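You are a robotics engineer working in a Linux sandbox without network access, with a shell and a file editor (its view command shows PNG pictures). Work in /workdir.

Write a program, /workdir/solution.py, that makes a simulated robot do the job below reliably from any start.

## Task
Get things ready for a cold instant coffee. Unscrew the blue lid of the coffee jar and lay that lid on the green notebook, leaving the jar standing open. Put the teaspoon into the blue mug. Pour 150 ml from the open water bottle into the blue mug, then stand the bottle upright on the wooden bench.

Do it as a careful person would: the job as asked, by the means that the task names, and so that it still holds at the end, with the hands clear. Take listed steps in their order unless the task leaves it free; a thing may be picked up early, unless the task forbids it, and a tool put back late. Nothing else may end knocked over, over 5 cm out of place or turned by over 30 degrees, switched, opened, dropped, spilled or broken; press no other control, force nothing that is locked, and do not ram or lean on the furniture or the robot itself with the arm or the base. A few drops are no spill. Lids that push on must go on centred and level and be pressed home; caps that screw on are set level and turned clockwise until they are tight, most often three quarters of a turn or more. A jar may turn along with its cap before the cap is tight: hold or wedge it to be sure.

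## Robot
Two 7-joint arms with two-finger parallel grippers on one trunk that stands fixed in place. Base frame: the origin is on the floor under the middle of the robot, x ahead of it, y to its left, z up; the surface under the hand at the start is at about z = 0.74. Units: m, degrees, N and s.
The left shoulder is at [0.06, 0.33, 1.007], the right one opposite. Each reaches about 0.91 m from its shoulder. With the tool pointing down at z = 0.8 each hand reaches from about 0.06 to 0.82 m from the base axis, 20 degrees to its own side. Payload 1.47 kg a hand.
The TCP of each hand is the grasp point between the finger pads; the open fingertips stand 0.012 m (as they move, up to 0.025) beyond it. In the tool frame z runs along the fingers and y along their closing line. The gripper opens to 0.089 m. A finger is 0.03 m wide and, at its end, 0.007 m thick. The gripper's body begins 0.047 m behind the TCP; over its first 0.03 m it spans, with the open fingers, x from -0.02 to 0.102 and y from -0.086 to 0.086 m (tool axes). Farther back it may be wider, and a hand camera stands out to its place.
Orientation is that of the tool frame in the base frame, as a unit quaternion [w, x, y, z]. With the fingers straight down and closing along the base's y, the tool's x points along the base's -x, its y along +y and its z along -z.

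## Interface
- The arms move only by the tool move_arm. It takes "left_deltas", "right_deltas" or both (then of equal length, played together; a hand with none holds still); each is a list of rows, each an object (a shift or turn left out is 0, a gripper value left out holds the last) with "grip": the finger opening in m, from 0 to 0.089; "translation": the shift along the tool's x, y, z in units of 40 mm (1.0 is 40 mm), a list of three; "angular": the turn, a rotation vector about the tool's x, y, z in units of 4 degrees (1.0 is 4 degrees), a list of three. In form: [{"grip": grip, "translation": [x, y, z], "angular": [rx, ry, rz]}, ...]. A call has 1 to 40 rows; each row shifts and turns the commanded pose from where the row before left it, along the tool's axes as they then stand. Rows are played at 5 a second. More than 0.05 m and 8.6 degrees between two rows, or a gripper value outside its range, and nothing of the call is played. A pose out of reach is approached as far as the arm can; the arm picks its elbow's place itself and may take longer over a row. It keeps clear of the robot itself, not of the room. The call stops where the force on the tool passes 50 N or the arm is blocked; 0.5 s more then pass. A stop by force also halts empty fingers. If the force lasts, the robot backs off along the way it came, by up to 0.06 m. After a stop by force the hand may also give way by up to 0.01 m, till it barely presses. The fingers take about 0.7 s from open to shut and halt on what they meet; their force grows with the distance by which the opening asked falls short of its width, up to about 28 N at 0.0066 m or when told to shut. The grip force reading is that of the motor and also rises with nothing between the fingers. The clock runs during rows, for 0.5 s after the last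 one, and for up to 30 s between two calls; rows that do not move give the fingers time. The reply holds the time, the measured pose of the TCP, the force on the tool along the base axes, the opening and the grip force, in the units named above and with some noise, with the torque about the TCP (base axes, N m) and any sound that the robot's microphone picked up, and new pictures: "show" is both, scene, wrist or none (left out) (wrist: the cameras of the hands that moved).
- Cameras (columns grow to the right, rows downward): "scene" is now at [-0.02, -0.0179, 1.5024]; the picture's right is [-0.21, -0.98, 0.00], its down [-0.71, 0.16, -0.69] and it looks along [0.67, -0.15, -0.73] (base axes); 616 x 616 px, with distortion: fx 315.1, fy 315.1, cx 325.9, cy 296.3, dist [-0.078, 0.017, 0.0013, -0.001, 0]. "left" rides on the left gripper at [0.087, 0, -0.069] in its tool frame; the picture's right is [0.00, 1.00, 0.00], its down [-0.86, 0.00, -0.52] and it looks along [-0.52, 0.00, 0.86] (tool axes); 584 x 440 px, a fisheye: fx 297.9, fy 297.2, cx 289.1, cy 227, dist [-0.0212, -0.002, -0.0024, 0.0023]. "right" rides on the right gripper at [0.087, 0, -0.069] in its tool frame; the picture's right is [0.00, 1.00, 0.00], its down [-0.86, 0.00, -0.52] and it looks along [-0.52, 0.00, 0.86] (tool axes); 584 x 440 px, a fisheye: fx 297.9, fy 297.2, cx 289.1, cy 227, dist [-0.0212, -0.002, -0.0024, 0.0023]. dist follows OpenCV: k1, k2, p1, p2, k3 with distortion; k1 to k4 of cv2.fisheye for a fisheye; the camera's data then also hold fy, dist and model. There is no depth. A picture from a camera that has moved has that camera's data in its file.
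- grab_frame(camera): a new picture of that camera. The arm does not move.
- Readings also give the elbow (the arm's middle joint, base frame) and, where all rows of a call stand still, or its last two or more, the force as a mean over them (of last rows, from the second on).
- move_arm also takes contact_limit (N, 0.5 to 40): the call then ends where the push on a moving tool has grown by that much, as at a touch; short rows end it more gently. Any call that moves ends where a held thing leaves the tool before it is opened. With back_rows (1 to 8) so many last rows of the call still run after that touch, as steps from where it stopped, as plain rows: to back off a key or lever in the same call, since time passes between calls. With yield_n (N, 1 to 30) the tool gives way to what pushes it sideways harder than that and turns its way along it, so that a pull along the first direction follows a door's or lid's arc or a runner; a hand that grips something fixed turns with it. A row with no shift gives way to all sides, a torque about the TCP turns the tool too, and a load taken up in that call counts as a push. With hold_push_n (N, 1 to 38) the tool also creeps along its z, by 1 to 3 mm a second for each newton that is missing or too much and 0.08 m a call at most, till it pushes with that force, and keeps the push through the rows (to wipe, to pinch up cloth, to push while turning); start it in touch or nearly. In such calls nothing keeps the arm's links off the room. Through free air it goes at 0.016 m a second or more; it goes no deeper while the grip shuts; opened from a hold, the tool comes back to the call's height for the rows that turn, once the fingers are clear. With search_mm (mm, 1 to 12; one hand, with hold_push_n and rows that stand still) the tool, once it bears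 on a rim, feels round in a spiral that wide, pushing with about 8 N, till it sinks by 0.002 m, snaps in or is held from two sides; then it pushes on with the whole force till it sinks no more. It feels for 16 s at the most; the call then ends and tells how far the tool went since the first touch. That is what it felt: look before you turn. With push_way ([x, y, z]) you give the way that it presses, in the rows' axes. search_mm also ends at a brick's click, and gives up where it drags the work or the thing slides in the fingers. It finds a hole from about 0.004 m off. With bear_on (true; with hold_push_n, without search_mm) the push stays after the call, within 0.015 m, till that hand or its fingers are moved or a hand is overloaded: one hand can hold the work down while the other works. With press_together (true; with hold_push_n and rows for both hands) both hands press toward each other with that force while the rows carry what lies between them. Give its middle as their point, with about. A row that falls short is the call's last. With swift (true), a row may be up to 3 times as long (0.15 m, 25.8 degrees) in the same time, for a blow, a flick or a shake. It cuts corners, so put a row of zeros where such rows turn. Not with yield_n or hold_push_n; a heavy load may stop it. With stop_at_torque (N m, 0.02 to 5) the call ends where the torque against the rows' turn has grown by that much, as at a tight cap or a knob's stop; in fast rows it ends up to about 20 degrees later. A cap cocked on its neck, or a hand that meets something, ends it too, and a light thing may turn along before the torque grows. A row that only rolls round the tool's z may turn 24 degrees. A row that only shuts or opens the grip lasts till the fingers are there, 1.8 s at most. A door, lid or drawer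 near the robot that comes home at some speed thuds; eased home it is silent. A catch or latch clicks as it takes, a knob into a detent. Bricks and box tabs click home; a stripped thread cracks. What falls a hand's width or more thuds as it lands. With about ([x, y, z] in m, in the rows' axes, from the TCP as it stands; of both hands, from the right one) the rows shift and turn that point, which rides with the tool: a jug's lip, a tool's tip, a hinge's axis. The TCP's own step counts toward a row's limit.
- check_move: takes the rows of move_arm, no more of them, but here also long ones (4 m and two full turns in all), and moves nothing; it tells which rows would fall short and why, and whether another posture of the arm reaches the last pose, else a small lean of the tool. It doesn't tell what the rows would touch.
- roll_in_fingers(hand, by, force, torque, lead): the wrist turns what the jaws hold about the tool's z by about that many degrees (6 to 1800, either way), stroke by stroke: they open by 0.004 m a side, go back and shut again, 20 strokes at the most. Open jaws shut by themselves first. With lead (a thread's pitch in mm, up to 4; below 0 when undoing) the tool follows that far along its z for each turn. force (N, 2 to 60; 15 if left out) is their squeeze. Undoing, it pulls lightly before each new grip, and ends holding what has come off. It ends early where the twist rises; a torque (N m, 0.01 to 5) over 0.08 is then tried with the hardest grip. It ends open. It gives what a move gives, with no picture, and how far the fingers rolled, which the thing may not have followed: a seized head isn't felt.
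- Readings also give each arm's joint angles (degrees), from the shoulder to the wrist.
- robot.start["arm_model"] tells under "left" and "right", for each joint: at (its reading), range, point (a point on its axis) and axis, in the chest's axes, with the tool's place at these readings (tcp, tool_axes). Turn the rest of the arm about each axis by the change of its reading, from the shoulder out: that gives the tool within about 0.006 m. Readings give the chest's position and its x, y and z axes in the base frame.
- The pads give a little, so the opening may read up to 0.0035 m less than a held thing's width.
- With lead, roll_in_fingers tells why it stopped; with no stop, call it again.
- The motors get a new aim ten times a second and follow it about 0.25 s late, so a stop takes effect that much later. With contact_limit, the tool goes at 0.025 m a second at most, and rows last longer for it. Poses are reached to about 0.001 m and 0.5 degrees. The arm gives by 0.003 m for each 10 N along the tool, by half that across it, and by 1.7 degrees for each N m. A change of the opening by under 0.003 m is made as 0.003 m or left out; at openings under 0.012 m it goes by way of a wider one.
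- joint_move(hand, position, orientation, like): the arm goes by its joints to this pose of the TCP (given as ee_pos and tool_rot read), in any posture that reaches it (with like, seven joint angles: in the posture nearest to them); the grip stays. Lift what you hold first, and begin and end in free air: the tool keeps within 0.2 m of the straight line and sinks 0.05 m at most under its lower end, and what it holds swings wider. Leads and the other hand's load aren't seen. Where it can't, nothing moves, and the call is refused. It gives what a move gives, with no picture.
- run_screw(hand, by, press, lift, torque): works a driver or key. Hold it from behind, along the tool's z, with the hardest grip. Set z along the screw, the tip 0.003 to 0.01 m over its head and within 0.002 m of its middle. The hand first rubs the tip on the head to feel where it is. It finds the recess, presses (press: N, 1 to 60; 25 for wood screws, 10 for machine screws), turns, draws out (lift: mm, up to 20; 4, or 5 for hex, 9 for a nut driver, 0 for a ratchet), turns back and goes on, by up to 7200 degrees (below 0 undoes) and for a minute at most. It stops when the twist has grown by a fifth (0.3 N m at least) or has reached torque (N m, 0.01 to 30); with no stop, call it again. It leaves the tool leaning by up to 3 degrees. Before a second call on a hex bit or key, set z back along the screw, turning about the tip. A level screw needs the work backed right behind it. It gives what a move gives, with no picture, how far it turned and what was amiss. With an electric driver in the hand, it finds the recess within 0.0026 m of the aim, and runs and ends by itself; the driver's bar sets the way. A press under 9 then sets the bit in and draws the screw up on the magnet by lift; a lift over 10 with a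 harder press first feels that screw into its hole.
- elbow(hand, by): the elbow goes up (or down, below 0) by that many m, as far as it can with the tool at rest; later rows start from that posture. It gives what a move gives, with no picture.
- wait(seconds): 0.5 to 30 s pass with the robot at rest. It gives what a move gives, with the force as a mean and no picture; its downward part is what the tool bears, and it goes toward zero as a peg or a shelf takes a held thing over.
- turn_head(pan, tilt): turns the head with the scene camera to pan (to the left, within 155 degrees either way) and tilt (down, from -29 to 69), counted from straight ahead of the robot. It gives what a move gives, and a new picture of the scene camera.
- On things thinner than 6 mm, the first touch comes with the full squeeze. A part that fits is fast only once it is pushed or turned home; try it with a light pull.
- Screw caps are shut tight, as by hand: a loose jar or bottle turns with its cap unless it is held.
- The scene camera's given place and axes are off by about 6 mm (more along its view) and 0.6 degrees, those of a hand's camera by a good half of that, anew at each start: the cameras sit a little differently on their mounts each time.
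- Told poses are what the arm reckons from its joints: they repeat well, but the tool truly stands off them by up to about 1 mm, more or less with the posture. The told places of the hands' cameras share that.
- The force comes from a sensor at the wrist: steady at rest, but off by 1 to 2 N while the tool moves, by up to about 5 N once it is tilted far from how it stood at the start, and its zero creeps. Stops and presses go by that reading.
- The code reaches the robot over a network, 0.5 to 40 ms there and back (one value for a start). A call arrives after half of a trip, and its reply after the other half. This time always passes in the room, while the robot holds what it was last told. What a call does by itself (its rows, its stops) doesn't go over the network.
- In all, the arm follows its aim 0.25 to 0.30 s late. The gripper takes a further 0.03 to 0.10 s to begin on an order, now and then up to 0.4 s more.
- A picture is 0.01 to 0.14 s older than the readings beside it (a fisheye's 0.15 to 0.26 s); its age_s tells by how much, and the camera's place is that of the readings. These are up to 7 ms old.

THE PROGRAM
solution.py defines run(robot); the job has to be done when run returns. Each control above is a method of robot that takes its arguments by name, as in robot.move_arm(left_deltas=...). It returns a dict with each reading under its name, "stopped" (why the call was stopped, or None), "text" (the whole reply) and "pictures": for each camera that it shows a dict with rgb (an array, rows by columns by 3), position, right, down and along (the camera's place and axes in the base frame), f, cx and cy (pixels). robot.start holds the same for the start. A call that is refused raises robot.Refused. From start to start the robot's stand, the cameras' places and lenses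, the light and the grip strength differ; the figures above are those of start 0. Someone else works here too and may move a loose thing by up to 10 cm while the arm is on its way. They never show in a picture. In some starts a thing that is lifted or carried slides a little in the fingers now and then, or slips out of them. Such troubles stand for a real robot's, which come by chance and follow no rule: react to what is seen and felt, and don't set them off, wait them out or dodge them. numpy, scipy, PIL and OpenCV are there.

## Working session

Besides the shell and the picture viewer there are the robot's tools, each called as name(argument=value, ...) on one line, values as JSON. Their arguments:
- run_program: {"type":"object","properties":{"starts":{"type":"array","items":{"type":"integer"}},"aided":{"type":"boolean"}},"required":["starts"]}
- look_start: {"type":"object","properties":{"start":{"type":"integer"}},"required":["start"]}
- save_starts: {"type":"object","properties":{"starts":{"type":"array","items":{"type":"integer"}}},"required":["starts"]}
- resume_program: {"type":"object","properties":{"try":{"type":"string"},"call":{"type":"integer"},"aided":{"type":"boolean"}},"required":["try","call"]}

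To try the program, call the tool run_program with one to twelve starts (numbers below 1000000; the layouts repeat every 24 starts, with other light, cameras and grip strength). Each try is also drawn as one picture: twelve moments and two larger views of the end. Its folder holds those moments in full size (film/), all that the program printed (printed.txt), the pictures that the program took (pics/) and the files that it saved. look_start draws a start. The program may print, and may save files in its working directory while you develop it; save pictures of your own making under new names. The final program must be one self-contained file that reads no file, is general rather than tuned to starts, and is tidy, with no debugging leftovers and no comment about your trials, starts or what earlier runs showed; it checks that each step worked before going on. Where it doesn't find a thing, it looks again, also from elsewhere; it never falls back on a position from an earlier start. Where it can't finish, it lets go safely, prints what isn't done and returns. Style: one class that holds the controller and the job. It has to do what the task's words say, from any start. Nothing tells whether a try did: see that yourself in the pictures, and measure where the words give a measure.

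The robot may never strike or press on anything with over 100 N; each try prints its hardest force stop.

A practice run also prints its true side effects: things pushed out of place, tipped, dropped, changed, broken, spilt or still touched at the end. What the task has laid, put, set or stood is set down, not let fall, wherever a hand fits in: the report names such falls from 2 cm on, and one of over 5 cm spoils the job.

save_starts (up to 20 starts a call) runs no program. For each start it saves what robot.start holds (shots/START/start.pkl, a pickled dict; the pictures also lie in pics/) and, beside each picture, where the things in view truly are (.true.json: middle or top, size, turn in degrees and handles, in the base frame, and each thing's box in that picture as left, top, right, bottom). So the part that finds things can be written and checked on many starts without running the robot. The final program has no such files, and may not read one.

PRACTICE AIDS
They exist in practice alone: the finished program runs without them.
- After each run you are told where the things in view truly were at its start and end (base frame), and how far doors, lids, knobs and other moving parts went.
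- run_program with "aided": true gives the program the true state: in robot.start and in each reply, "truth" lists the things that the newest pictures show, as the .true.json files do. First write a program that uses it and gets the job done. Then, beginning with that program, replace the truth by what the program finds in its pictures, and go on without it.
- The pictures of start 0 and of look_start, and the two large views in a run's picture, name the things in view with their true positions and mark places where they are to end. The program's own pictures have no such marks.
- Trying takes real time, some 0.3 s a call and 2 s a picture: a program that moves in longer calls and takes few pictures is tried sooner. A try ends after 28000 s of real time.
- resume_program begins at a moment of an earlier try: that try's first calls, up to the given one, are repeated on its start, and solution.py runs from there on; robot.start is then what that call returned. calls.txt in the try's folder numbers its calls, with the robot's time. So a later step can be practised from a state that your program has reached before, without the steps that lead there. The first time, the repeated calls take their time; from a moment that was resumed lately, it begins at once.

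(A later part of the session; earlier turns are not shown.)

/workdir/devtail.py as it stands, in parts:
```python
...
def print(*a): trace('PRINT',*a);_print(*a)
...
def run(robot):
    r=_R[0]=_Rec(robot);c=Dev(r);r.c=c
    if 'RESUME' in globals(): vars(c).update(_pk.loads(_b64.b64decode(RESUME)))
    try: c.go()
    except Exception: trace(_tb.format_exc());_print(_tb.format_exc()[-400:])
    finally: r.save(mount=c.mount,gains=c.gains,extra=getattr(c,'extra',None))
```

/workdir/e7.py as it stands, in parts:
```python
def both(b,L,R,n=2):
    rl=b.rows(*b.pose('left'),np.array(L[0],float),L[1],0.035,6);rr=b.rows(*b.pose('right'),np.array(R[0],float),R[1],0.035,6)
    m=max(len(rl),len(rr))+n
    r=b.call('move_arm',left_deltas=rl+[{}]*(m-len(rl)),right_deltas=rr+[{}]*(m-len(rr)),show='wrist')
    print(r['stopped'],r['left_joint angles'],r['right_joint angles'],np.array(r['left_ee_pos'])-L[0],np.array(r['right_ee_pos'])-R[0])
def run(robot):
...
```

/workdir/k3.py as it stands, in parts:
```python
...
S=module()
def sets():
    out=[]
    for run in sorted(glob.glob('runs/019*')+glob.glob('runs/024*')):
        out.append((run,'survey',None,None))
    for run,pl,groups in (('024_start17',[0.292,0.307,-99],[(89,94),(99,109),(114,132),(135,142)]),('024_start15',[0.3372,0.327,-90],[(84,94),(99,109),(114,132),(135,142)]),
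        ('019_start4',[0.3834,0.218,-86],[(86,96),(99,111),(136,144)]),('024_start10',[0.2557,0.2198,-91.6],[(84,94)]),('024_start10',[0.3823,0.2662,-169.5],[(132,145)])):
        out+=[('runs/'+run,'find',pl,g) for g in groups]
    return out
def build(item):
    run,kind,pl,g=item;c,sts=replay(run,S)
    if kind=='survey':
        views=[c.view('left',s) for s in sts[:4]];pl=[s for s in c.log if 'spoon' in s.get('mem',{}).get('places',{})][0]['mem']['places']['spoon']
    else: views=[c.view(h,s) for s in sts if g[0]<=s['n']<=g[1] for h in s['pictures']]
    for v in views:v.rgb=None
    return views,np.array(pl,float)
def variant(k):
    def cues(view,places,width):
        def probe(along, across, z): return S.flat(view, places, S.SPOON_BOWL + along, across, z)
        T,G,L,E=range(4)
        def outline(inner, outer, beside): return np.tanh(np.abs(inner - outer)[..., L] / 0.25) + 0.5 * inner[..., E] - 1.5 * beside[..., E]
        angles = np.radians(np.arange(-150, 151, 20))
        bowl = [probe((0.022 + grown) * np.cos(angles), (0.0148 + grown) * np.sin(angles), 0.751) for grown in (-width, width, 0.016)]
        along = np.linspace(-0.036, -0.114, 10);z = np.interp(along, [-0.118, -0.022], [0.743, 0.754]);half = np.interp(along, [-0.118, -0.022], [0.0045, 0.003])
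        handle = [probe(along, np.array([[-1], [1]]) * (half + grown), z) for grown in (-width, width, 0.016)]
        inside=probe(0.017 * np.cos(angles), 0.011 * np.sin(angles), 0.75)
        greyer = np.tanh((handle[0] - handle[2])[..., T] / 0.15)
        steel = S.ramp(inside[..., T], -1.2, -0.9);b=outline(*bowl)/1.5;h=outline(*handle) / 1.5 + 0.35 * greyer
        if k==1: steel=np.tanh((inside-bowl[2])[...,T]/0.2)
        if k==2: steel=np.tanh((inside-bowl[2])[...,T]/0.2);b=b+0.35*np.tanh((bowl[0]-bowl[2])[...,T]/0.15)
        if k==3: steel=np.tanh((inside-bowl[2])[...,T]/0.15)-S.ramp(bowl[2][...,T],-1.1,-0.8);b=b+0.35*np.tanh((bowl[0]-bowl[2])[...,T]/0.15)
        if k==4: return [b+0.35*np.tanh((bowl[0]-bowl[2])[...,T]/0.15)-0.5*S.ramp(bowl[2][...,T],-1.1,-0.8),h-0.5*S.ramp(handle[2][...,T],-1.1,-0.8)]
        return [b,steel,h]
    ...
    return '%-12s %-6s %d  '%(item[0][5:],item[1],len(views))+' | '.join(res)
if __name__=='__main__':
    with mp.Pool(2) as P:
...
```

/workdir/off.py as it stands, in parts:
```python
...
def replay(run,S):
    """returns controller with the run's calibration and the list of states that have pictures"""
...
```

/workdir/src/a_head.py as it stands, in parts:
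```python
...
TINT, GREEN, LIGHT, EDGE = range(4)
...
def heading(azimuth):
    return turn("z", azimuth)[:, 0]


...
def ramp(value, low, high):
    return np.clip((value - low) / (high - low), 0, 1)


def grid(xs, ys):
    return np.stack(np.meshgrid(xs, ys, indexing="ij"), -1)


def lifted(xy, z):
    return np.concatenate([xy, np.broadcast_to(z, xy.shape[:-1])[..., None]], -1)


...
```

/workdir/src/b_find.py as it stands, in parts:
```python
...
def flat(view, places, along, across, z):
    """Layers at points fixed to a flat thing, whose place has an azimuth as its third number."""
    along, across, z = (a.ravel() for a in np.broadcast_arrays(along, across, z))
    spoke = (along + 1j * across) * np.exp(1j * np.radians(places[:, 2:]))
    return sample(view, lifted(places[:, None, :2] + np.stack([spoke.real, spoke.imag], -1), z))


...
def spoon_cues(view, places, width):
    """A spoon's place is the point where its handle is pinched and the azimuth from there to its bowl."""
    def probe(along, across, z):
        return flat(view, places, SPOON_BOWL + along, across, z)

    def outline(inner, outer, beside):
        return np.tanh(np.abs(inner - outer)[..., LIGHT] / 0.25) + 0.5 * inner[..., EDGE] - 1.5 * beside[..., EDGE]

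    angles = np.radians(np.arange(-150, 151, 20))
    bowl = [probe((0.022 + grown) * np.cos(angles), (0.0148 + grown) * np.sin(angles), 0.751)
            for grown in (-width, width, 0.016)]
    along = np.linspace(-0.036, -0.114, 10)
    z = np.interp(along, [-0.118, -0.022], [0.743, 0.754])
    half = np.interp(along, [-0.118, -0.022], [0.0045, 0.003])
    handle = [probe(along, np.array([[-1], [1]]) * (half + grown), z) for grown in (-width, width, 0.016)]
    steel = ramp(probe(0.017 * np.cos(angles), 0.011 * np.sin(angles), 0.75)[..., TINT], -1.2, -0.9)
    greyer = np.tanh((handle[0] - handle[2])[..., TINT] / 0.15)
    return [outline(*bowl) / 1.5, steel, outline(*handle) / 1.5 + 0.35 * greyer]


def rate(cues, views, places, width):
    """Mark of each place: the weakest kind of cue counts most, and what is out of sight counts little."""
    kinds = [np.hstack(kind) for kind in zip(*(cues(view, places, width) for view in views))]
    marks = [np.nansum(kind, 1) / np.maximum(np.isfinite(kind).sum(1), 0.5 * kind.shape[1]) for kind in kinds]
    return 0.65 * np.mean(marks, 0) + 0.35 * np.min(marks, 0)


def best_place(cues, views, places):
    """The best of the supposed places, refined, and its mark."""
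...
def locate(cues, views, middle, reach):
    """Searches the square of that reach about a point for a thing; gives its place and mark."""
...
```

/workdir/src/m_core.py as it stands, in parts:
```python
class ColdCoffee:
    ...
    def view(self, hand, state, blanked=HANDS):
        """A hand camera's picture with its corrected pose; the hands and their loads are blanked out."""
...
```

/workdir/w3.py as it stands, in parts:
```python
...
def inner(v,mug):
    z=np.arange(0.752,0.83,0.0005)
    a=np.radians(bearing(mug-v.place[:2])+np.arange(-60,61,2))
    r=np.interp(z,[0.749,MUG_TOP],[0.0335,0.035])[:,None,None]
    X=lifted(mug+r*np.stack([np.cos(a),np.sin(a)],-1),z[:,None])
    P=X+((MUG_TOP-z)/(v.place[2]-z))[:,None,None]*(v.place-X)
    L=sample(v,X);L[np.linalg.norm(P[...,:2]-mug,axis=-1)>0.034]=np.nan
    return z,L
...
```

View /workdir/v/a.png

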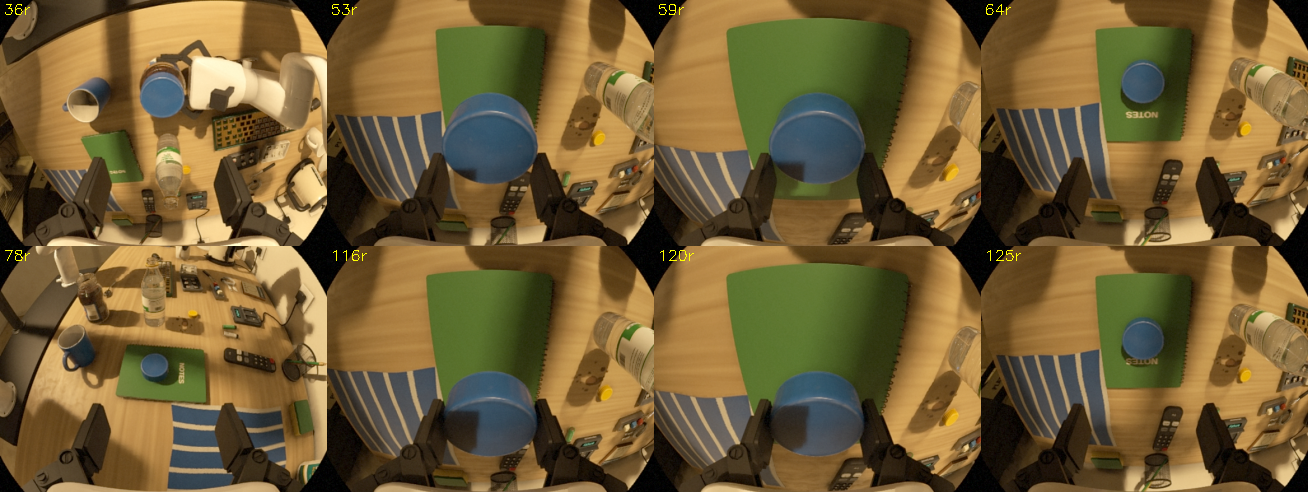

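```bash
cd /workdir; cp -r src src_024; python3 - <<'P'
import re
def sub(f,a,b):
    s=open(f).read();assert s.count(a)==1,(f,a);open(f,'w').write(s.replace(a,b))
sub('src/b_find.py','''        return np.tanh(np.abs(inner - outer)[..., LIGHT] / 0.25) + 0.5 * inner[..., EDGE] - 1.5 * beside[..., EDGE]
''','''        return 0.75 * np.tanh(np.abs(inner - outer)[..., LIGHT] / 0.25) + 0.37 * inner[..., EDGE] - 1.1 * beside[..., EDGE]
''')
sub('src/b_find.py','''    steel = ramp(probe(0.017 * np.cos(angles), 0.011 * np.sin(angles), 0.75)[..., TINT], -1.2, -0.9)
    greyer = np.tanh((handle[0] - handle[2])[..., TINT] / 0.15)
    return [outline(*bowl) / 1.5, steel, outline(*handle) / 1.5 + 0.35 * greyer]
''','''    hollow = probe(0.017 * np.cos(angles), 0.011 * np.sin(angles), 0.75)
    steel = 0.75 * ramp(hollow[..., TINT], -1.2, -0.9) + 0.45 * greyer(hollow, bowl[2])
    not_wood = ramp(handle[1][..., TINT], -1.1, -0.8)
    return [outline(*bowl), steel, outline(*handle) + 0.17 * greyer(handle[0], handle[2]) - 1.1 * not_wood]
''')
sub('src/b_find.py','''    angles = np.radians(np.arange(-150, 151, 20))
    bowl =''','''    def greyer(inner, beside):
        return np.tanh((inner - beside)[..., TINT] / 0.15)

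    angles = np.radians(np.arange(-150, 151, 20))
    bowl =''')
P
cat > k8.py <<'P'
import sys;sys.argv=['x']
from k3 import *
def job(item):
    views,pl=build(item);cues=S.spoon_cues
    p,m=S.locate(cues,views,S.MIDDLE,0.7)
    xy=S.grid(np.arange(0.21,0.78,0.005),np.arange(-0.48,0.5,0.005)).reshape(-1,2);bowl=pl[:2]+0.066*S.heading(pl[2])[:2]
    mk=S.rate(lambda *a:cues(*a)[:-1],views,S.lifted(xy-[0.066,0],0.0),0.003)
    near=np.linalg.norm(xy-bowl,axis=1)<0.012;rank=(mk>mk[near].max()).sum()
    far=np.linalg.norm(xy-bowl,axis=1)>0.03;spots=xy[far][np.argsort(-mk[far])[:300]]
    q,f=S.best_place(cues,views,np.vstack([S.lifted(spots-0.066*S.heading(a)[:2],a) for a in range(-180,180,4)]))
    return '%-12s %-6s %d  %.2f/%.2f r%-3d e%2.0f,%2.0f'%(item[0][5:],item[1],len(views),m,f,rank,1000*np.linalg.norm((p-pl)[:2]),abs((p[2]-pl[2]+180)%360-180))
def close(run):
    c,sts=replay(run,S);out=[]
    for st in sts:
        mem=c.log[st['n']-1].get('mem',{}) if st['n'] else {}
        if list(st['pictures'])==['left'] and 'spoon' in mem.get('places',{}) and np.linalg.norm(np.array(st['left_ee_pos'][:2])-mem['places']['spoon'][:2])<0.02 and st['left_ee_pos'][2]<0.9:
            pl=mem['places']['spoon'];v=[c.view('left',st)];p,m=S.locate(S.spoon_cues,v,pl,0.045);m0=S.best_place(S.spoon_cues,v,pl[None])[1]
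            out.append('%.2f/%.2f(%d,%d,%d)'%(m0,m,*((p-pl)*[1000,1000,1])))
    return run[5:]+' '+' '.join(out)
if __name__=='__main__':
    with mp.Pool(2) as P:
        for r in P.imap(job,sets()):print(r,flush=True)
        for r in P.imap(close,sorted(glob.glob('runs/019*')+glob.glob('runs/024*'))):print(r,flush=True)
P
time python3 k8.py 2>&1 | grep -v Warn
```

```text
019_start0   survey 4  0.73/0.48 r7   e 6, 5
019_start1   survey 4  0.67/0.43 r0   e 0, 0
019_start2   survey 4  0.69/0.51 r27  e 5, 4
019_start3   survey 4  0.69/0.46 r48  e 4, 4
019_start4   survey 4  0.66/0.38 r13  e 1, 0
019_start7   survey 4  0.58/0.44 r20  e 0, 1
024_start10  survey 4  0.65/0.43 r5   e 0, 0
024_start11  survey 4  0.59/0.46 r31  e 4, 2
024_start12  survey 4  0.61/0.46 r98  e 3, 1
024_start14  survey 4  0.71/0.45 r0   e 1, 0
024_start15  survey 4  0.60/0.41 r32  e 6, 7
024_start16  survey 4  0.79/0.50 r2   e 0, 0
024_start17  survey 4  0.60/0.41 r4   e 0, 0
024_start18  survey 4  0.69/0.48 r1   e 6, 5
024_start6   survey 4  0.66/0.45 r33  e 6, 3
024_start8   survey 4  0.70/0.50 r7   e 0, 0
024_start17  find   4  0.42/0.42 r516 e297,84
024_start17  find   6  0.45/0.36 r286 e 1, 1
024_start17  find   6  0.35/0.35 r283 e297,85
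024_start17  find   4  0.38/0.38 r390 e298,89
024_start15  find   4  0.56/0.41 r99  e 1, 0
024_start15  find   6  0.55/0.35 r57  e 1, 0
024_start15  find   6  0.54/0.37 r38  e 3, 0
024_start15  find   4  0.58/0.39 r108 e 1, 0
019_start4   find   4  0.56/0.35 r16  e 1, 0
019_start4   find   6  0.51/0.33 r26  e 2, 0
019_start4   find   4  0.57/0.34 r6   e 0, 0
024_start10  find   4  0.59/0.35 r0   e 2, 1
024_start10  find   4  0.57/0.38 r0   e 6, 0
019_start0 0.96/0.96(0,0,0) 0.92/0.94(5,0,-5) 0.88/0.93(5,-1,-5) 0.57/0.83(-5,-2,3)
019_start1 0.86/0.84(-4,0,4) 0.94/0.94(0,0,0) 0.93/0.91(4,1,-3) 0.51/0.66(6,0,-4)
019_start2 0.74/0.85(-5,-1,4) 0.90/0.88(0,0,0) 0.84/0.84(4,0,-3) 0.73/0.70(-5,-3,4)
019_start3 1.00/1.00(-1,0,3) 0.95/0.97(-6,0,6) 0.83/0.99(-6,0,6) 0.45/0.81(-6,-1,6)
019_start4 0.78/0.77(-4,0,4) 0.63/0.65(-5,-2,4) 0.80/0.78(-5,0,4) 0.11/0.52(52,-88,199) 0.81/0.81(0,-1,0) 0.82/0.82(0,-2,0) 0.76/0.74(-2,1,3) 0.66/0.55(49,-11,-43)
019_start7 0.82/0.83(-5,-1,4) 0.95/0.95(-5,-1,3) 0.89/0.89(-5,-2,3) 0.79/0.73(-6,0,4)
024_start10 0.89/0.89(0,0,-1) 0.92/0.93(0,2,-1) 0.08/0.43(17,-37,-72) 0.94/0.94(0,1,1) 0.90/0.90(-1,1,1) 0.83/0.85(-5,0,4) 0.57/0.70(-3,0,3) 0.75/0.75(1,-1,1) 0.73/0.76(1,-1,1) 0.64/0.71(0,2,5) 0.45/0.63(-40,57,66)
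024_start11 0.84/0.86(-5,-1,4) 0.80/0.82(5,0,-3) 0.83/0.90(5,0,-4) 0.55/0.68(49,-13,-44)
024_start12 0.86/0.85(-4,-2,5) 0.89/0.89(0,-2,1) 0.96/0.96(5,-2,-3) 0.60/0.73(6,1,-2)
024_start14 0.66/0.81(-6,1,3) 0.66/0.71(-6,0,3) 0.82/0.76(-8,0,5) 0.74/0.79(-5,0,1)
024_start15 0.90/0.90(0,0,0) 0.91/0.92(0,1,0) 0.27/0.36(-47,-46,104) 0.77/0.77(0,0,1) 0.78/0.77(0,0,1) 0.83/0.83(3,-3,-1) 0.62/0.70(-5,-1,5)
024_start16 0.94/0.94(0,-2,0) 0.90/0.89(-5,-1,4) 0.84/0.96(5,-1,-4) 0.52/0.48(6,0,-3)
024_start17 0.57/0.77(-6,0,3) 0.82/0.83(-5,0,4) 0.07/0.46(16,-39,264)
024_start18 0.74/0.75(-1,0,0) 0.82/0.97(-6,0,3) 0.68/0.82(-7,0,4) 0.53/0.64(48,-10,-45)
024_start6 0.93/0.98(-5,-2,5) 1.00/1.00(-6,-1,5) 1.01/1.01(5,-1,-3) 0.57/0.69(-6,-1,5)
024_start8 0.94/0.94(0,0,0) 0.89/0.89(0,0,0) 0.98/0.95(4,0,-4) 0.77/0.82(-5,1,3)
real	2m23.059s
user	4m24.430s
sys	0m10.090s
```

```bash
cd /workdir; cat > ed.py <<'P'
def sub(f,a,b):
    s=open('/workdir/src/'+f).read();assert s.count(a)==1,(f,a,s.count(a));open('/workdir/src/'+f,'w').write(s.replace(a,b))
P
cp src_024/b_find.py src/b_find.py; python3 - <<'P'
from ed import sub
sub('b_find.py','''        return np.tanh(np.abs(inner - outer)[..., LIGHT] / 0.25) + 0.5 * inner[..., EDGE] - 1.5 * beside[..., EDGE]
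''','''        border = np.tanh(np.abs(inner - outer)[..., LIGHT] / 0.25) + 0.5 * inner[..., EDGE]
        return border / 1.5 - beside[..., EDGE] - ramp(beside[..., TINT], -1.1, -0.8)

    def greyer(inner, beside):
        return np.tanh((inner - beside)[..., TINT] / 0.15)
''')
sub('b_find.py','''    steel = ramp(probe(0.017 * np.cos(angles), 0.011 * np.sin(angles), 0.75)[..., TINT], -1.2, -0.9)
    greyer = np.tanh((handle[0] - handle[2])[..., TINT] / 0.15)
    return [outline(*bowl) / 1.5, steel, outline(*handle) / 1.5 + 0.35 * greyer]
''','''    hollow = probe(0.017 * np.cos(angles), 0.011 * np.sin(angles), 0.75)
    steel = 0.8 * ramp(hollow[..., TINT], -1.2, -0.9) + 0.45 * greyer(hollow, bowl[2])
    return [outline(*bowl), steel, outline(*handle) + 0.35 * greyer(handle[0], handle[2])]
''')
P
time python3 k8.py 2>&1 | grep -v Warn
```

```text
019_start0   survey 4  0.68/0.55 r0   e 0, 0
019_start1   survey 4  0.59/0.54 r0   e 0, 0
019_start2   survey 4  0.63/0.55 r1   e 1, 1
019_start3   survey 4  0.64/0.51 r1   e 0, 0
019_start4   survey 4  0.58/0.53 r1   e 0, 0
019_start7   survey 4  0.53/0.53 r3   e144,11
024_start10  survey 4  0.58/0.55 r0   e 0, 0
024_start11  survey 4  0.54/0.47 r1   e 1, 0
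024_start12  survey 4  0.54/0.48 r7   e 1, 1
024_start14  survey 4  0.61/0.48 r0   e 7, 5
024_start15  survey 4  0.52/0.50 r3   e 0, 0
024_start16  survey 4  0.71/0.51 r0   e 0, 0
024_start17  survey 4  0.50/0.53 r0   e 6, 4
024_start18  survey 4  0.60/0.46 r0   e 1, 1
024_start6   survey 4  0.65/0.53 r0   e 0, 0
024_start8   survey 4  0.66/0.51 r0   e 0, 0
024_start17  find   4  0.45/0.39 r33  e 1, 0
024_start17  find   6  0.43/0.40 r22  e 0, 1
024_start17  find   6  0.42/0.42 r15  e193,17
024_start17  find   4  0.47/0.47 r16  e194,17
024_start15  find   4  0.55/0.45 r0   e 1, 1
024_start15  find   6  0.54/0.40 r0   e 1, 0
024_start15  find   6  0.53/0.43 r0   e 2, 1
024_start15  find   4  0.57/0.44 r2   e 1, 2
019_start4   find   4  0.56/0.42 r0   e 1, 0
019_start4   find   6  0.50/0.38 r0   e 1, 1
019_start4   find   4  0.57/0.40 r0   e 0, 0
024_start10  find   4  0.56/0.44 r0   e 2, 1
024_start10  find   4  0.52/0.44 r0   e 3, 4
019_start0 0.83/0.90(5,-1,-5) 0.86/0.89(5,0,-5) 0.85/0.88(5,-1,-5) 0.89/0.87(-5,-2,3)
019_start1 0.83/0.82(-4,0,4) 0.90/0.91(0,0,0) 0.95/0.95(4,2,-3) 0.76/0.87(7,0,-5)
019_start2 0.68/0.82(-5,-1,4) 0.85/0.81(0,0,0) 0.83/0.88(4,-2,-3) 0.84/0.82(-5,-3,4)
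019_start3 0.94/0.93(-6,0,6) 0.86/0.97(-6,0,6) 0.86/0.97(-6,0,6) 0.54/0.92(-7,0,6)
019_start4 0.72/0.80(-4,-1,4) 0.67/0.72(-5,-2,4) 0.78/0.78(-5,0,4) 0.11/0.58(50,-89,197) 0.74/0.75(0,-1,0) 0.79/0.79(4,0,-3) 0.81/0.79(-2,1,3) 0.68/0.62(-6,0,6)
019_start7 0.82/0.83(-5,-1,4) 0.92/0.92(-5,-1,3) 0.88/0.88(-5,-2,3) 0.79/0.83(-7,0,5)
024_start10 0.88/0.87(-4,1,3) 0.90/0.90(0,2,-1) 0.08/0.36(17,-36,-73) 0.94/0.94(0,1,1) 0.87/0.87(0,1,1) 0.86/0.88(-2,1,3) 0.73/0.82(-6,1,5) 0.72/0.72(1,-1,1) 0.73/0.75(1,0,1) 0.70/0.72(0,3,6) 0.48/0.58(0,-8,-5)
024_start11 0.77/0.86(-5,-1,5) 0.78/0.79(5,0,-3) 0.74/0.83(5,0,-4) 0.67/0.68(8,-1,-6)
024_start12 0.82/0.86(-5,-2,6) 0.81/0.89(-5,-3,6) 0.96/0.97(5,-2,-2) 0.64/0.72(-5,-1,5)
024_start14 0.66/0.79(-6,1,3) 0.65/0.76(-13,0,9) 0.54/0.80(-12,0,8) 0.73/0.81(-6,0,2)
024_start15 0.88/0.87(0,0,0) 0.89/0.88(0,1,0) 0.34/0.42(-45,-50,109) 0.76/0.76(0,0,1) 0.76/0.75(0,0,1) 0.80/0.80(3,-3,-1) 0.61/0.70(-6,1,5)
024_start16 0.81/0.91(-5,0,3) 0.76/0.91(-5,-1,4) 0.88/0.91(5,-1,-4) 0.56/0.65(5,-2,-3)
024_start17 0.63/0.78(-6,0,3) 0.68/0.81(-6,0,3) 0.09/0.40(7,-56,241)
024_start18 0.66/0.67(-2,0,0) 0.80/0.94(-6,0,4) 0.86/0.85(-7,0,4) 0.54/0.66(-6,1,3)
024_start6 0.92/0.93(-6,-1,5) 0.94/0.97(-6,-1,5) 0.88/0.97(-6,-1,5) 0.51/0.74(-6,-1,5)
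024_start8 0.85/0.91(-5,0,3) 0.79/0.81(-5,0,3) 0.92/0.91(4,0,-4) 0.81/0.83(-5,1,3)
real	2m12.395s
user	4m6.123s
sys	0m8.751s
```

```bash
cd /workdir; cp src_024/b_find.py src/b_find.py; python3 - <<'P'
from ed import sub
sub('b_find.py','''    steel = ramp(probe(0.017 * np.cos(angles), 0.011 * np.sin(angles), 0.75)[..., TINT], -1.2, -0.9)
    greyer = np.tanh((handle[0] - handle[2])[..., TINT] / 0.15)
''','''    hollow, beside = probe(0.017 * np.cos(angles), 0.011 * np.sin(angles), 0.75)[..., TINT], bowl[2][..., TINT]
    steel = np.maximum(ramp(hollow, -1.2, -0.9), 0.5 * ramp(hollow - beside, 0, 0.2)) - ramp(beside, -1.1, -0.8)
    greyer = np.tanh((handle[0] - handle[2])[..., TINT] / 0.15)
''')
P
time python3 k8.py 2>&1 | grep -v Warn | cut -c1-200
```

```text
019_start0   survey 4  0.67/0.56 r0   e 0, 0
019_start1   survey 4  0.58/0.54 r0   e 0, 0
019_start2   survey 4  0.61/0.54 r1   e 0, 0
019_start3   survey 4  0.60/0.54 r4   e 2, 2
019_start4   survey 4  0.58/0.53 r0   e 0, 0
019_start7   survey 4  0.55/0.55 r1   e143,12
024_start10  survey 4  0.58/0.54 r0   e 1, 0
024_start11  survey 4  0.55/0.50 r1   e 0, 0
024_start12  survey 4  0.54/0.51 r5   e 0, 0
024_start14  survey 4  0.62/0.50 r0   e 0, 0
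024_start15  survey 4  0.53/0.51 r1   e 0, 0
024_start16  survey 4  0.69/0.55 r0   e 0, 0
024_start17  survey 4  0.52/0.51 r0   e 6, 4
024_start18  survey 4  0.62/0.49 r0   e 6, 5
024_start6   survey 4  0.63/0.53 r0   e 0, 0
024_start8   survey 4  0.62/0.53 r0   e 0, 0
024_start17  find   4  0.44/0.40 r63  e 1, 0
024_start17  find   6  0.44/0.40 r69  e 0, 1
024_start17  find   6  0.43/0.43 r65  e193,17
024_start17  find   4  0.46/0.46 r96  e194,17
024_start15  find   4  0.53/0.45 r11  e 1, 1
024_start15  find   6  0.52/0.42 r12  e 1, 0
024_start15  find   6  0.51/0.45 r6   e 3, 0
024_start15  find   4  0.55/0.44 r19  e 1, 2
019_start4   find   4  0.53/0.43 r0   e 1, 0
019_start4   find   6  0.50/0.39 r0   e 1, 1
019_start4   find   4  0.55/0.41 r0   e 1, 1
024_start10  find   4  0.54/0.45 r0   e 2, 1
024_start10  find   4  0.49/0.44 r0   e 3, 4
019_start0 0.79/0.86(-5,0,4) 0.80/0.84(-5,-2,4) 0.78/0.79(5,-1,-5) 0.85/0.83(-5,-2,3)
019_start1 0.80/0.80(0,0,0) 0.87/0.87(0,0,0) 0.90/0.90(4,2,-3) 0.72/0.79(-8,1,6)
019_start2 0.66/0.74(-5,-2,4) 0.80/0.85(-5,-1,4) 0.79/0.79(4,-1,-3) 0.78/0.78(-5,-3,4)
019_start3 0.90/0.88(-6,0,6) 0.87/0.91(-7,0,6) 0.82/0.92(-6,0,6) 0.49/0.86(-7,0,6)
019_start4 0.76/0.77(-4,-1,4) 0.65/0.68(-5,-1,4) 0.74/0.74(-5,0,4) 0.13/0.57(50,-89,197) 0.70/0.70(0,-1,0) 0.76/0.76(0,-2,0) 0.78/0.76(-2,1,3) 0.62/0.50(-5,0,4)
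019_start7 0.77/0.77(-6,-1,5) 0.88/0.87(-5,-1,4) 0.82/0.80(-10,0,8) 0.75/0.76(-11,0,8)
024_start10 0.83/0.82(-4,1,3) 0.86/0.86(0,2,-1) 0.10/0.37(18,-38,-75) 0.89/0.89(0,1,1) 0.82/0.82(0,1,1) 0.83/0.80(-2,1,3) 0.67/0.80(-6,1,5) 0.70/0.70(1,-1,1) 0.68/0.68(1,-1,1) 0.66/0.68(0,3,6) 0.47/0.
024_start11 0.71/0.78(-5,-1,5) 0.71/0.73(-5,-2,4) 0.66/0.77(5,0,-4) 0.56/0.63(-5,-1,4)
024_start12 0.76/0.78(-5,-3,6) 0.78/0.81(-5,-3,6) 0.91/0.91(5,-2,-3) 0.60/0.67(-5,-2,5)
024_start14 0.64/0.76(-12,0,8) 0.65/0.71(-6,0,3) 0.80/0.76(-12,0,8) 0.67/0.76(-6,0,2)
024_start15 0.83/0.83(0,0,0) 0.84/0.84(0,1,0) 0.34/0.50(-45,-50,109) 0.71/0.71(0,0,1) 0.72/0.71(0,0,1) 0.75/0.75(3,-3,-1) 0.56/0.67(-6,0,5)
024_start16 0.78/0.86(-5,0,3) 0.72/0.80(-5,-1,4) 0.83/0.87(5,-1,-4) 0.50/0.62(5,-2,-3)
024_start17 0.60/0.75(-6,0,3) 0.65/0.78(-6,0,3) 0.09/0.41(17,-43,264)
024_start18 0.68/0.69(-7,0,4) 0.73/0.82(-7,0,5) 0.76/0.79(-7,0,5) 0.49/0.62(-6,1,3)
024_start6 0.85/0.88(-6,-2,6) 0.89/0.93(-6,-1,5) 0.89/0.91(-6,-1,5) 0.48/0.71(-6,-1,5)
024_start8 0.80/0.86(-5,0,3) 0.75/0.77(-6,0,4) 0.86/0.84(4,0,-4) 0.76/0.79(-5,1,3)
real	2m16.844s
user	4m15.682s
sys	0m8.582s
```

```bash
cd /workdir; python3 - <<'P'
from ed import sub
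sub('b_find.py','''    return [outline(*bowl) / 1.5, steel, outline(*handle) / 1.5 + 0.35 * greyer]
''','''    not_wood = ramp(handle[2][..., TINT], -1.1, -0.8)
    return [outline(*bowl) / 1.5, steel, outline(*handle) / 1.5 + 0.35 * greyer - 1.5 * not_wood]
''')
P
sed -i 's/f,rank,1000/f,rank,1000/; s/^    return .%-12s %-6s %d  %.2f\/%.2f r%-3d e%2.0f,%2.0f.%(\(.*\))$/    return "%-12s %-6s %d  %.2f\/%.2f r%-3d e%2.0f,%2.0f"%(\1)+str(q)+str(np.array([np.nanmean(np.hstack(k)) for k in zip(*(cues(v,q[None],0.002) for v in views))]))/' k8.py; sed -i 's/^        for r in P.imap(close.*$//' k8.py; time python3 k8.py 2>&1 | grep -v Warn | cut -c1-200
```

```text
019_start0   survey 4  0.65/0.55 r0   e 0, 0[  0.48   0.16 -83.94][0.55 0.49 0.73]
019_start1   survey 4  0.56/0.54 r0   e 0, 0[  0.48   0.26 -83.52][0.51 0.49 0.71]
019_start2   survey 4  0.60/0.54 r1   e 1, 1[  0.48   0.21 -84.46][0.52 0.49 0.69]
019_start3   survey 4  0.59/0.54 r4   e 1, 1[  0.48   0.16 -82.86][0.55 0.49 0.66]
019_start4   survey 4  0.55/0.54 r0   e 8, 6[  0.48   0.26 -82.75][0.51 0.52 0.61]
019_start7   survey 4  0.55/0.55 r1   e143,12[  0.48   0.26 -81.91][0.54 0.51 0.65]
024_start10  survey 4  0.57/0.54 r0   e 0, 0[  0.48   0.26 -83.96][0.52 0.51 0.67]
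024_start11  survey 4  0.55/0.50 r1   e 0, 0[  0.48   0.22 -83.32][0.53 0.43 0.63]
024_start12  survey 4  0.53/0.51 r5   e 0, 0[  0.48   0.17 -82.81][0.53 0.44 0.66]
024_start14  survey 4  0.59/0.50 r0   e 7, 5[  0.48   0.22 -83.26][0.49 0.46 0.61]
024_start15  survey 4  0.52/0.51 r1   e 0, 0[  0.48   0.26 -82.38][0.51 0.47 0.61]
024_start16  survey 4  0.69/0.56 r0   e 0, 0[  0.48   0.21 -82.4 ][0.57 0.51 0.67]
024_start17  survey 4  0.51/0.52 r0   e144,11[  0.48   0.27 -82.78][0.53 0.47 0.64]
024_start18  survey 4  0.58/0.49 r0   e 1, 1[  0.48   0.22 -82.43][0.49 0.45 0.6 ]
024_start6   survey 4  0.62/0.53 r0   e 0, 0[  0.48   0.16 -82.41][0.54 0.48 0.64]
024_start8   survey 4  0.61/0.53 r0   e 0, 0[  0.48   0.21 -83.97][0.51 0.46 0.72]
024_start17  find   4  0.44/0.40 r63  e 1, 0[  0.48   0.26 -80.56][0.47 0.38 0.4 ]
024_start17  find   6  0.44/0.40 r69  e 0, 1[  0.48   0.26 -83.38][0.37 0.45 0.43]
024_start17  find   6  0.43/0.43 r65  e193,17[  0.48   0.26 -82.29][0.45 0.42 0.44]
024_start17  find   4  0.46/0.46 r96  e194,17[  0.48   0.26 -82.28][0.45 0.45 0.49]
024_start15  find   4  0.53/0.45 r11  e 1, 1[  0.48   0.26 -82.11][0.5  0.42 0.46]
024_start15  find   6  0.52/0.42 r12  e 1, 0[  0.48   0.27 -83.99][0.41 0.43 0.42]
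024_start15  find   6  0.51/0.45 r6   e 3, 0[  0.48   0.27 -82.88][0.45 0.43 0.49]
024_start15  find   4  0.55/0.43 r19  e 1, 2[  0.48   0.26 -81.26][0.48 0.41 0.45]
019_start4   find   4  0.53/0.43 r0   e 1, 0[  0.48   0.26 -82.25][0.45 0.45 0.41]
019_start4   find   6  0.50/0.39 r0   e 1, 1[  0.48   0.26 -81.14][0.41 0.38 0.42]
019_start4   find   4  0.55/0.41 r0   e 1, 1[  0.48   0.26 -82.37][0.46 0.47 0.36]
024_start10  find   4  0.53/0.45 r0   e 2, 1[  0.48   0.26 -82.86][0.44 0.42 0.54]
024_start10  find   4  0.49/0.44 r0   e 3, 4[  0.48   0.26 -82.96][0.39 0.45 0.56]
real	1m53.237s
user	3m30.915s
sys	0m6.472s
```

```bash
cd /workdir; cat > k9.py <<'P'
import sys;sys.argv=['x']
from k3 import *
def f(views,pl):
    pl=S.best_place(S.spoon_cues,views,pl[None])[0];out=[]
    for view in views:
        def probe(along, across, z): return S.flat(view, pl[None], S.SPOON_BOWL + along, across, z)[0]
        width=0.002;angles = np.radians(np.arange(-150, 151, 20))
        bowl = [probe((0.022 + grown) * np.cos(angles), (0.0148 + grown) * np.sin(angles), 0.751) for grown in (-width, width, 0.016)]
        along = np.linspace(-0.036, -0.114, 10);z = np.interp(along, [-0.118, -0.022], [0.743, 0.754]);half = np.interp(along, [-0.118, -0.022], [0.0045, 0.003])
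        handle = [probe(along, np.array([[-1], [1]]) * (half + grown), z) for grown in (-width, width, 0.016)]
        inside=probe(0.017 * np.cos(angles), 0.011 * np.sin(angles), 0.75);m=np.nanmean
        out.append([m(handle[0][:,1]),m(inside[:,1]),m(S.ramp(handle[0][:,1],-0.15,0.05)),m(S.ramp(inside[:,1],-0.15,0.05)),m(handle[2][:10,3]),m(handle[2][10:,3]),m(bowl[2][:8,3]),m(bowl[2][8:,3]),m(handle[0][:,2]-handle[2][:,2])])
    return np.nanmean(out,0)
for item in sets()[0:29:3]:
    views,pl=build(item);y0={0:0.16,1:0.26,2:0.21}
    c,_=replay(item[0],S);yy=[s for s in c.log if 'bottle' in s.get('mem',{}).get('places',{})][0]['mem']['places']['bottle'][1]+0.21
    print(item[0][5:],item[1],f(views,pl),f(views,np.array([0.48,yy,-83])))
P
python3 k9.py 2>/dev/null
```

```text
019_start0 survey [-0.4  -0.32  0.    0.    0.01  0.03  0.03  0.13 -0.98] [-0.18 -0.11  0.39  0.44  0.04  0.62  0.05  0.67 -0.5 ]
019_start3 survey [-0.41 -0.33  0.    0.    0.03  0.03  0.05  0.14 -1.12] [-0.13 -0.07  0.45  0.52  0.04  0.68  0.03  0.68 -0.5 ]
024_start10 survey [-0.4  -0.29  0.    0.    0.32  0.1   0.03  0.11 -0.87] [-0.19 -0.08  0.36  0.49  0.07  0.68  0.07  0.64 -0.62]
024_start14 survey [-0.37 -0.33  0.    0.    0.17  0.09  0.06  0.06 -0.43] [-0.12 -0.12  0.46  0.39  0.17  0.78  0.06  0.68 -0.33]
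024_start17 survey [-0.39 -0.32  0.    0.    0.41  0.12  0.03  0.04 -0.35] [-0.18 -0.11  0.4   0.4   0.07  0.71  0.04  0.67 -0.52]
024_start8 survey [-0.39 -0.31  0.    0.01  0.01  0.04  0.02  0.13 -0.84] [-0.16 -0.17  0.43  0.29  0.04  0.59  0.05  0.63 -0.45]
024_start17 find [-0.4  -0.38  0.    0.    0.27  0.4   0.38  0.47  0.17] [-0.19 -0.17  0.36  0.35  0.54  0.77  0.2   0.7  -0.4 ]
024_start15 find [-0.37 -0.34  0.    0.    0.26  0.43  0.43  0.53  0.18] [-0.19 -0.17  0.43  0.35  0.59  0.76  0.23  0.72 -0.27]
019_start4 find [-0.39 -0.33  0.    0.    0.43  0.49  0.22  0.21 -0.01] [-0.14 -0.11  0.43  0.43  0.62  0.83  0.19  0.54 -0.46]
024_start10 find [-0.41 -0.31  0.    0.01  0.27  0.35  0.03  0.12 -0.39] [-0.16 -0.13  0.4   0.43  0.44  0.73  0.21  0.68 -0.41]
```

```bash
cd /workdir; python3 - <<'P'
from ed import sub
sub('b_find.py','''    not_wood = ramp(handle[2][..., TINT], -1.1, -0.8)
    return [outline(*bowl) / 1.5, steel, outline(*handle) / 1.5 + 0.35 * greyer - 1.5 * not_wood]
''','''    return [outline(*bowl) / 1.5, steel, outline(*handle) / 1.5 + 0.35 * greyer]
''')
sub('b_find.py','''    hollow, beside = probe(0.017 * np.cos(angles), 0.011 * np.sin(angles), 0.75)[..., TINT], bowl[2][..., TINT]
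    steel = np.maximum(ramp(hollow, -1.2, -0.9), 0.5 * ramp(hollow - beside, 0, 0.2)) - ramp(beside, -1.1, -0.8)
''','''    hollow = probe(0.017 * np.cos(angles), 0.011 * np.sin(angles), 0.75)
    steel = np.maximum(ramp(hollow[..., TINT], -1.2, -0.9), 0.6 * ramp((hollow - bowl[2])[..., TINT], 0, 0.2))
    steel -= ramp(hollow[..., GREEN], -0.15, 0.0) + ramp(bowl[2][..., TINT], -1.0, -0.8)
''')
P
time python3 k8.py 2>&1 | grep -v Warn | cut -c1-200
```

```text
019_start0   survey 4  0.68/0.47 r0   e 0, 0[  0.62   0.36 -87.47][0.39 0.68 0.45]
019_start1   survey 4  0.60/0.39 r0   e 0, 0[ 0.33  0.22 98.37][0.37 0.33 0.59]
019_start2   survey 4  0.64/0.41 r1   e 5, 4[  0.62   0.41 -87.45][0.37 0.73 0.31]
019_start3   survey 4  0.63/0.44 r4   e 0, 0[ 0.33  0.13 97.06][0.39 0.38 0.66]
019_start4   survey 4  0.61/0.37 r0   e 0, 0[ 0.63  0.26 90.15][0.3  0.75 0.24]
019_start7   survey 4  0.53/0.37 r0   e 6, 5[   0.4     0.11 -172.08][0.31 0.53 0.38]
024_start10  survey 4  0.59/0.37 r0   e 0, 0[ 0.33  0.22 98.45][0.35 0.32 0.53]
024_start11  survey 4  0.56/0.37 r0   e 0, 1[  0.62   0.41 -87.37][0.27 0.67 0.31]
024_start12  survey 4  0.55/0.44 r4   e 0, 0[  0.62   0.35 -87.34][0.37 0.68 0.41]
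024_start14  survey 4  0.64/0.36 r0   e 0, 0[ 0.63  0.2  90.76][0.29 0.71 0.26]
024_start15  survey 4  0.56/0.38 r0   e 0, 0[  0.62   0.45 -86.33][0.33 0.65 0.3 ]
024_start16  survey 4  0.70/0.42 r0   e 0, 0[ 0.63  0.35 86.82][0.44 0.69 0.31]
024_start17  survey 4  0.54/0.35 r0   e 1, 0[ 0.63  0.25 90.27][0.23 0.77 0.25]
024_start18  survey 4  0.61/0.41 r0   e 0, 0[ 0.33  0.18 96.06][0.33 0.36 0.68]
024_start6   survey 4  0.65/0.45 r0   e 0, 0[ 0.33  0.13 97.21][0.41 0.39 0.62]
024_start8   survey 4  0.63/0.40 r0   e 0, 0[  0.62   0.41 -90.86][0.35 0.68 0.31]
024_start17  find   4  0.45/0.35 r47  e 1, 0[ 0.58  0.42 97.58][0.31 0.36 0.44]
024_start17  find   6  0.46/0.32 r36  e 0, 0[ 0.47  0.42 87.37][0.26 0.37 0.39]
024_start17  find   6  0.45/0.31 r41  e 1, 1[ 0.47  0.42 86.28][0.28 0.32 0.38]
024_start17  find   4  0.41/0.32 r60  e 3, 1[ 0.58  0.42 97.16][0.28 0.31 0.41]
024_start15  find   4  0.54/0.28 r7   e 1, 1[  0.58   0.26 -90.78][0.28 0.18 0.54]
024_start15  find   6  0.53/0.27 r9   e 1, 0[ 0.47  0.42 87.83][0.22 0.31 0.35]
024_start15  find   6  0.52/0.33 r1   e 3, 0[ 0.47  0.42 87.51][0.29 0.39 0.39]
024_start15  find   4  0.56/0.33 r11  e 1, 2[ 0.34  0.29 92.94][0.21 0.28 0.68]
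019_start4   find   4  0.54/0.32 r0   e 1, 0[ 0.57  0.42 98.11][0.3  0.34 0.36]
019_start4   find   6  0.50/0.30 r0   e 1, 1[ 0.47  0.41 88.61][0.24 0.36 0.39]
019_start4   find   4  0.55/0.31 r0   e 1, 0[ 0.39  0.16 87.96][0.21 0.28 0.59]
024_start10  find   4  0.55/0.31 r0   e 2, 1[ 0.58  0.42 96.68][0.29 0.27 0.44]
024_start10  find   4  0.50/0.31 r0   e 3, 4[ 0.34  0.25 12.05][0.45 0.14 0.61]
real	1m51.924s
user	3m28.881s
sys	0m5.909s
```

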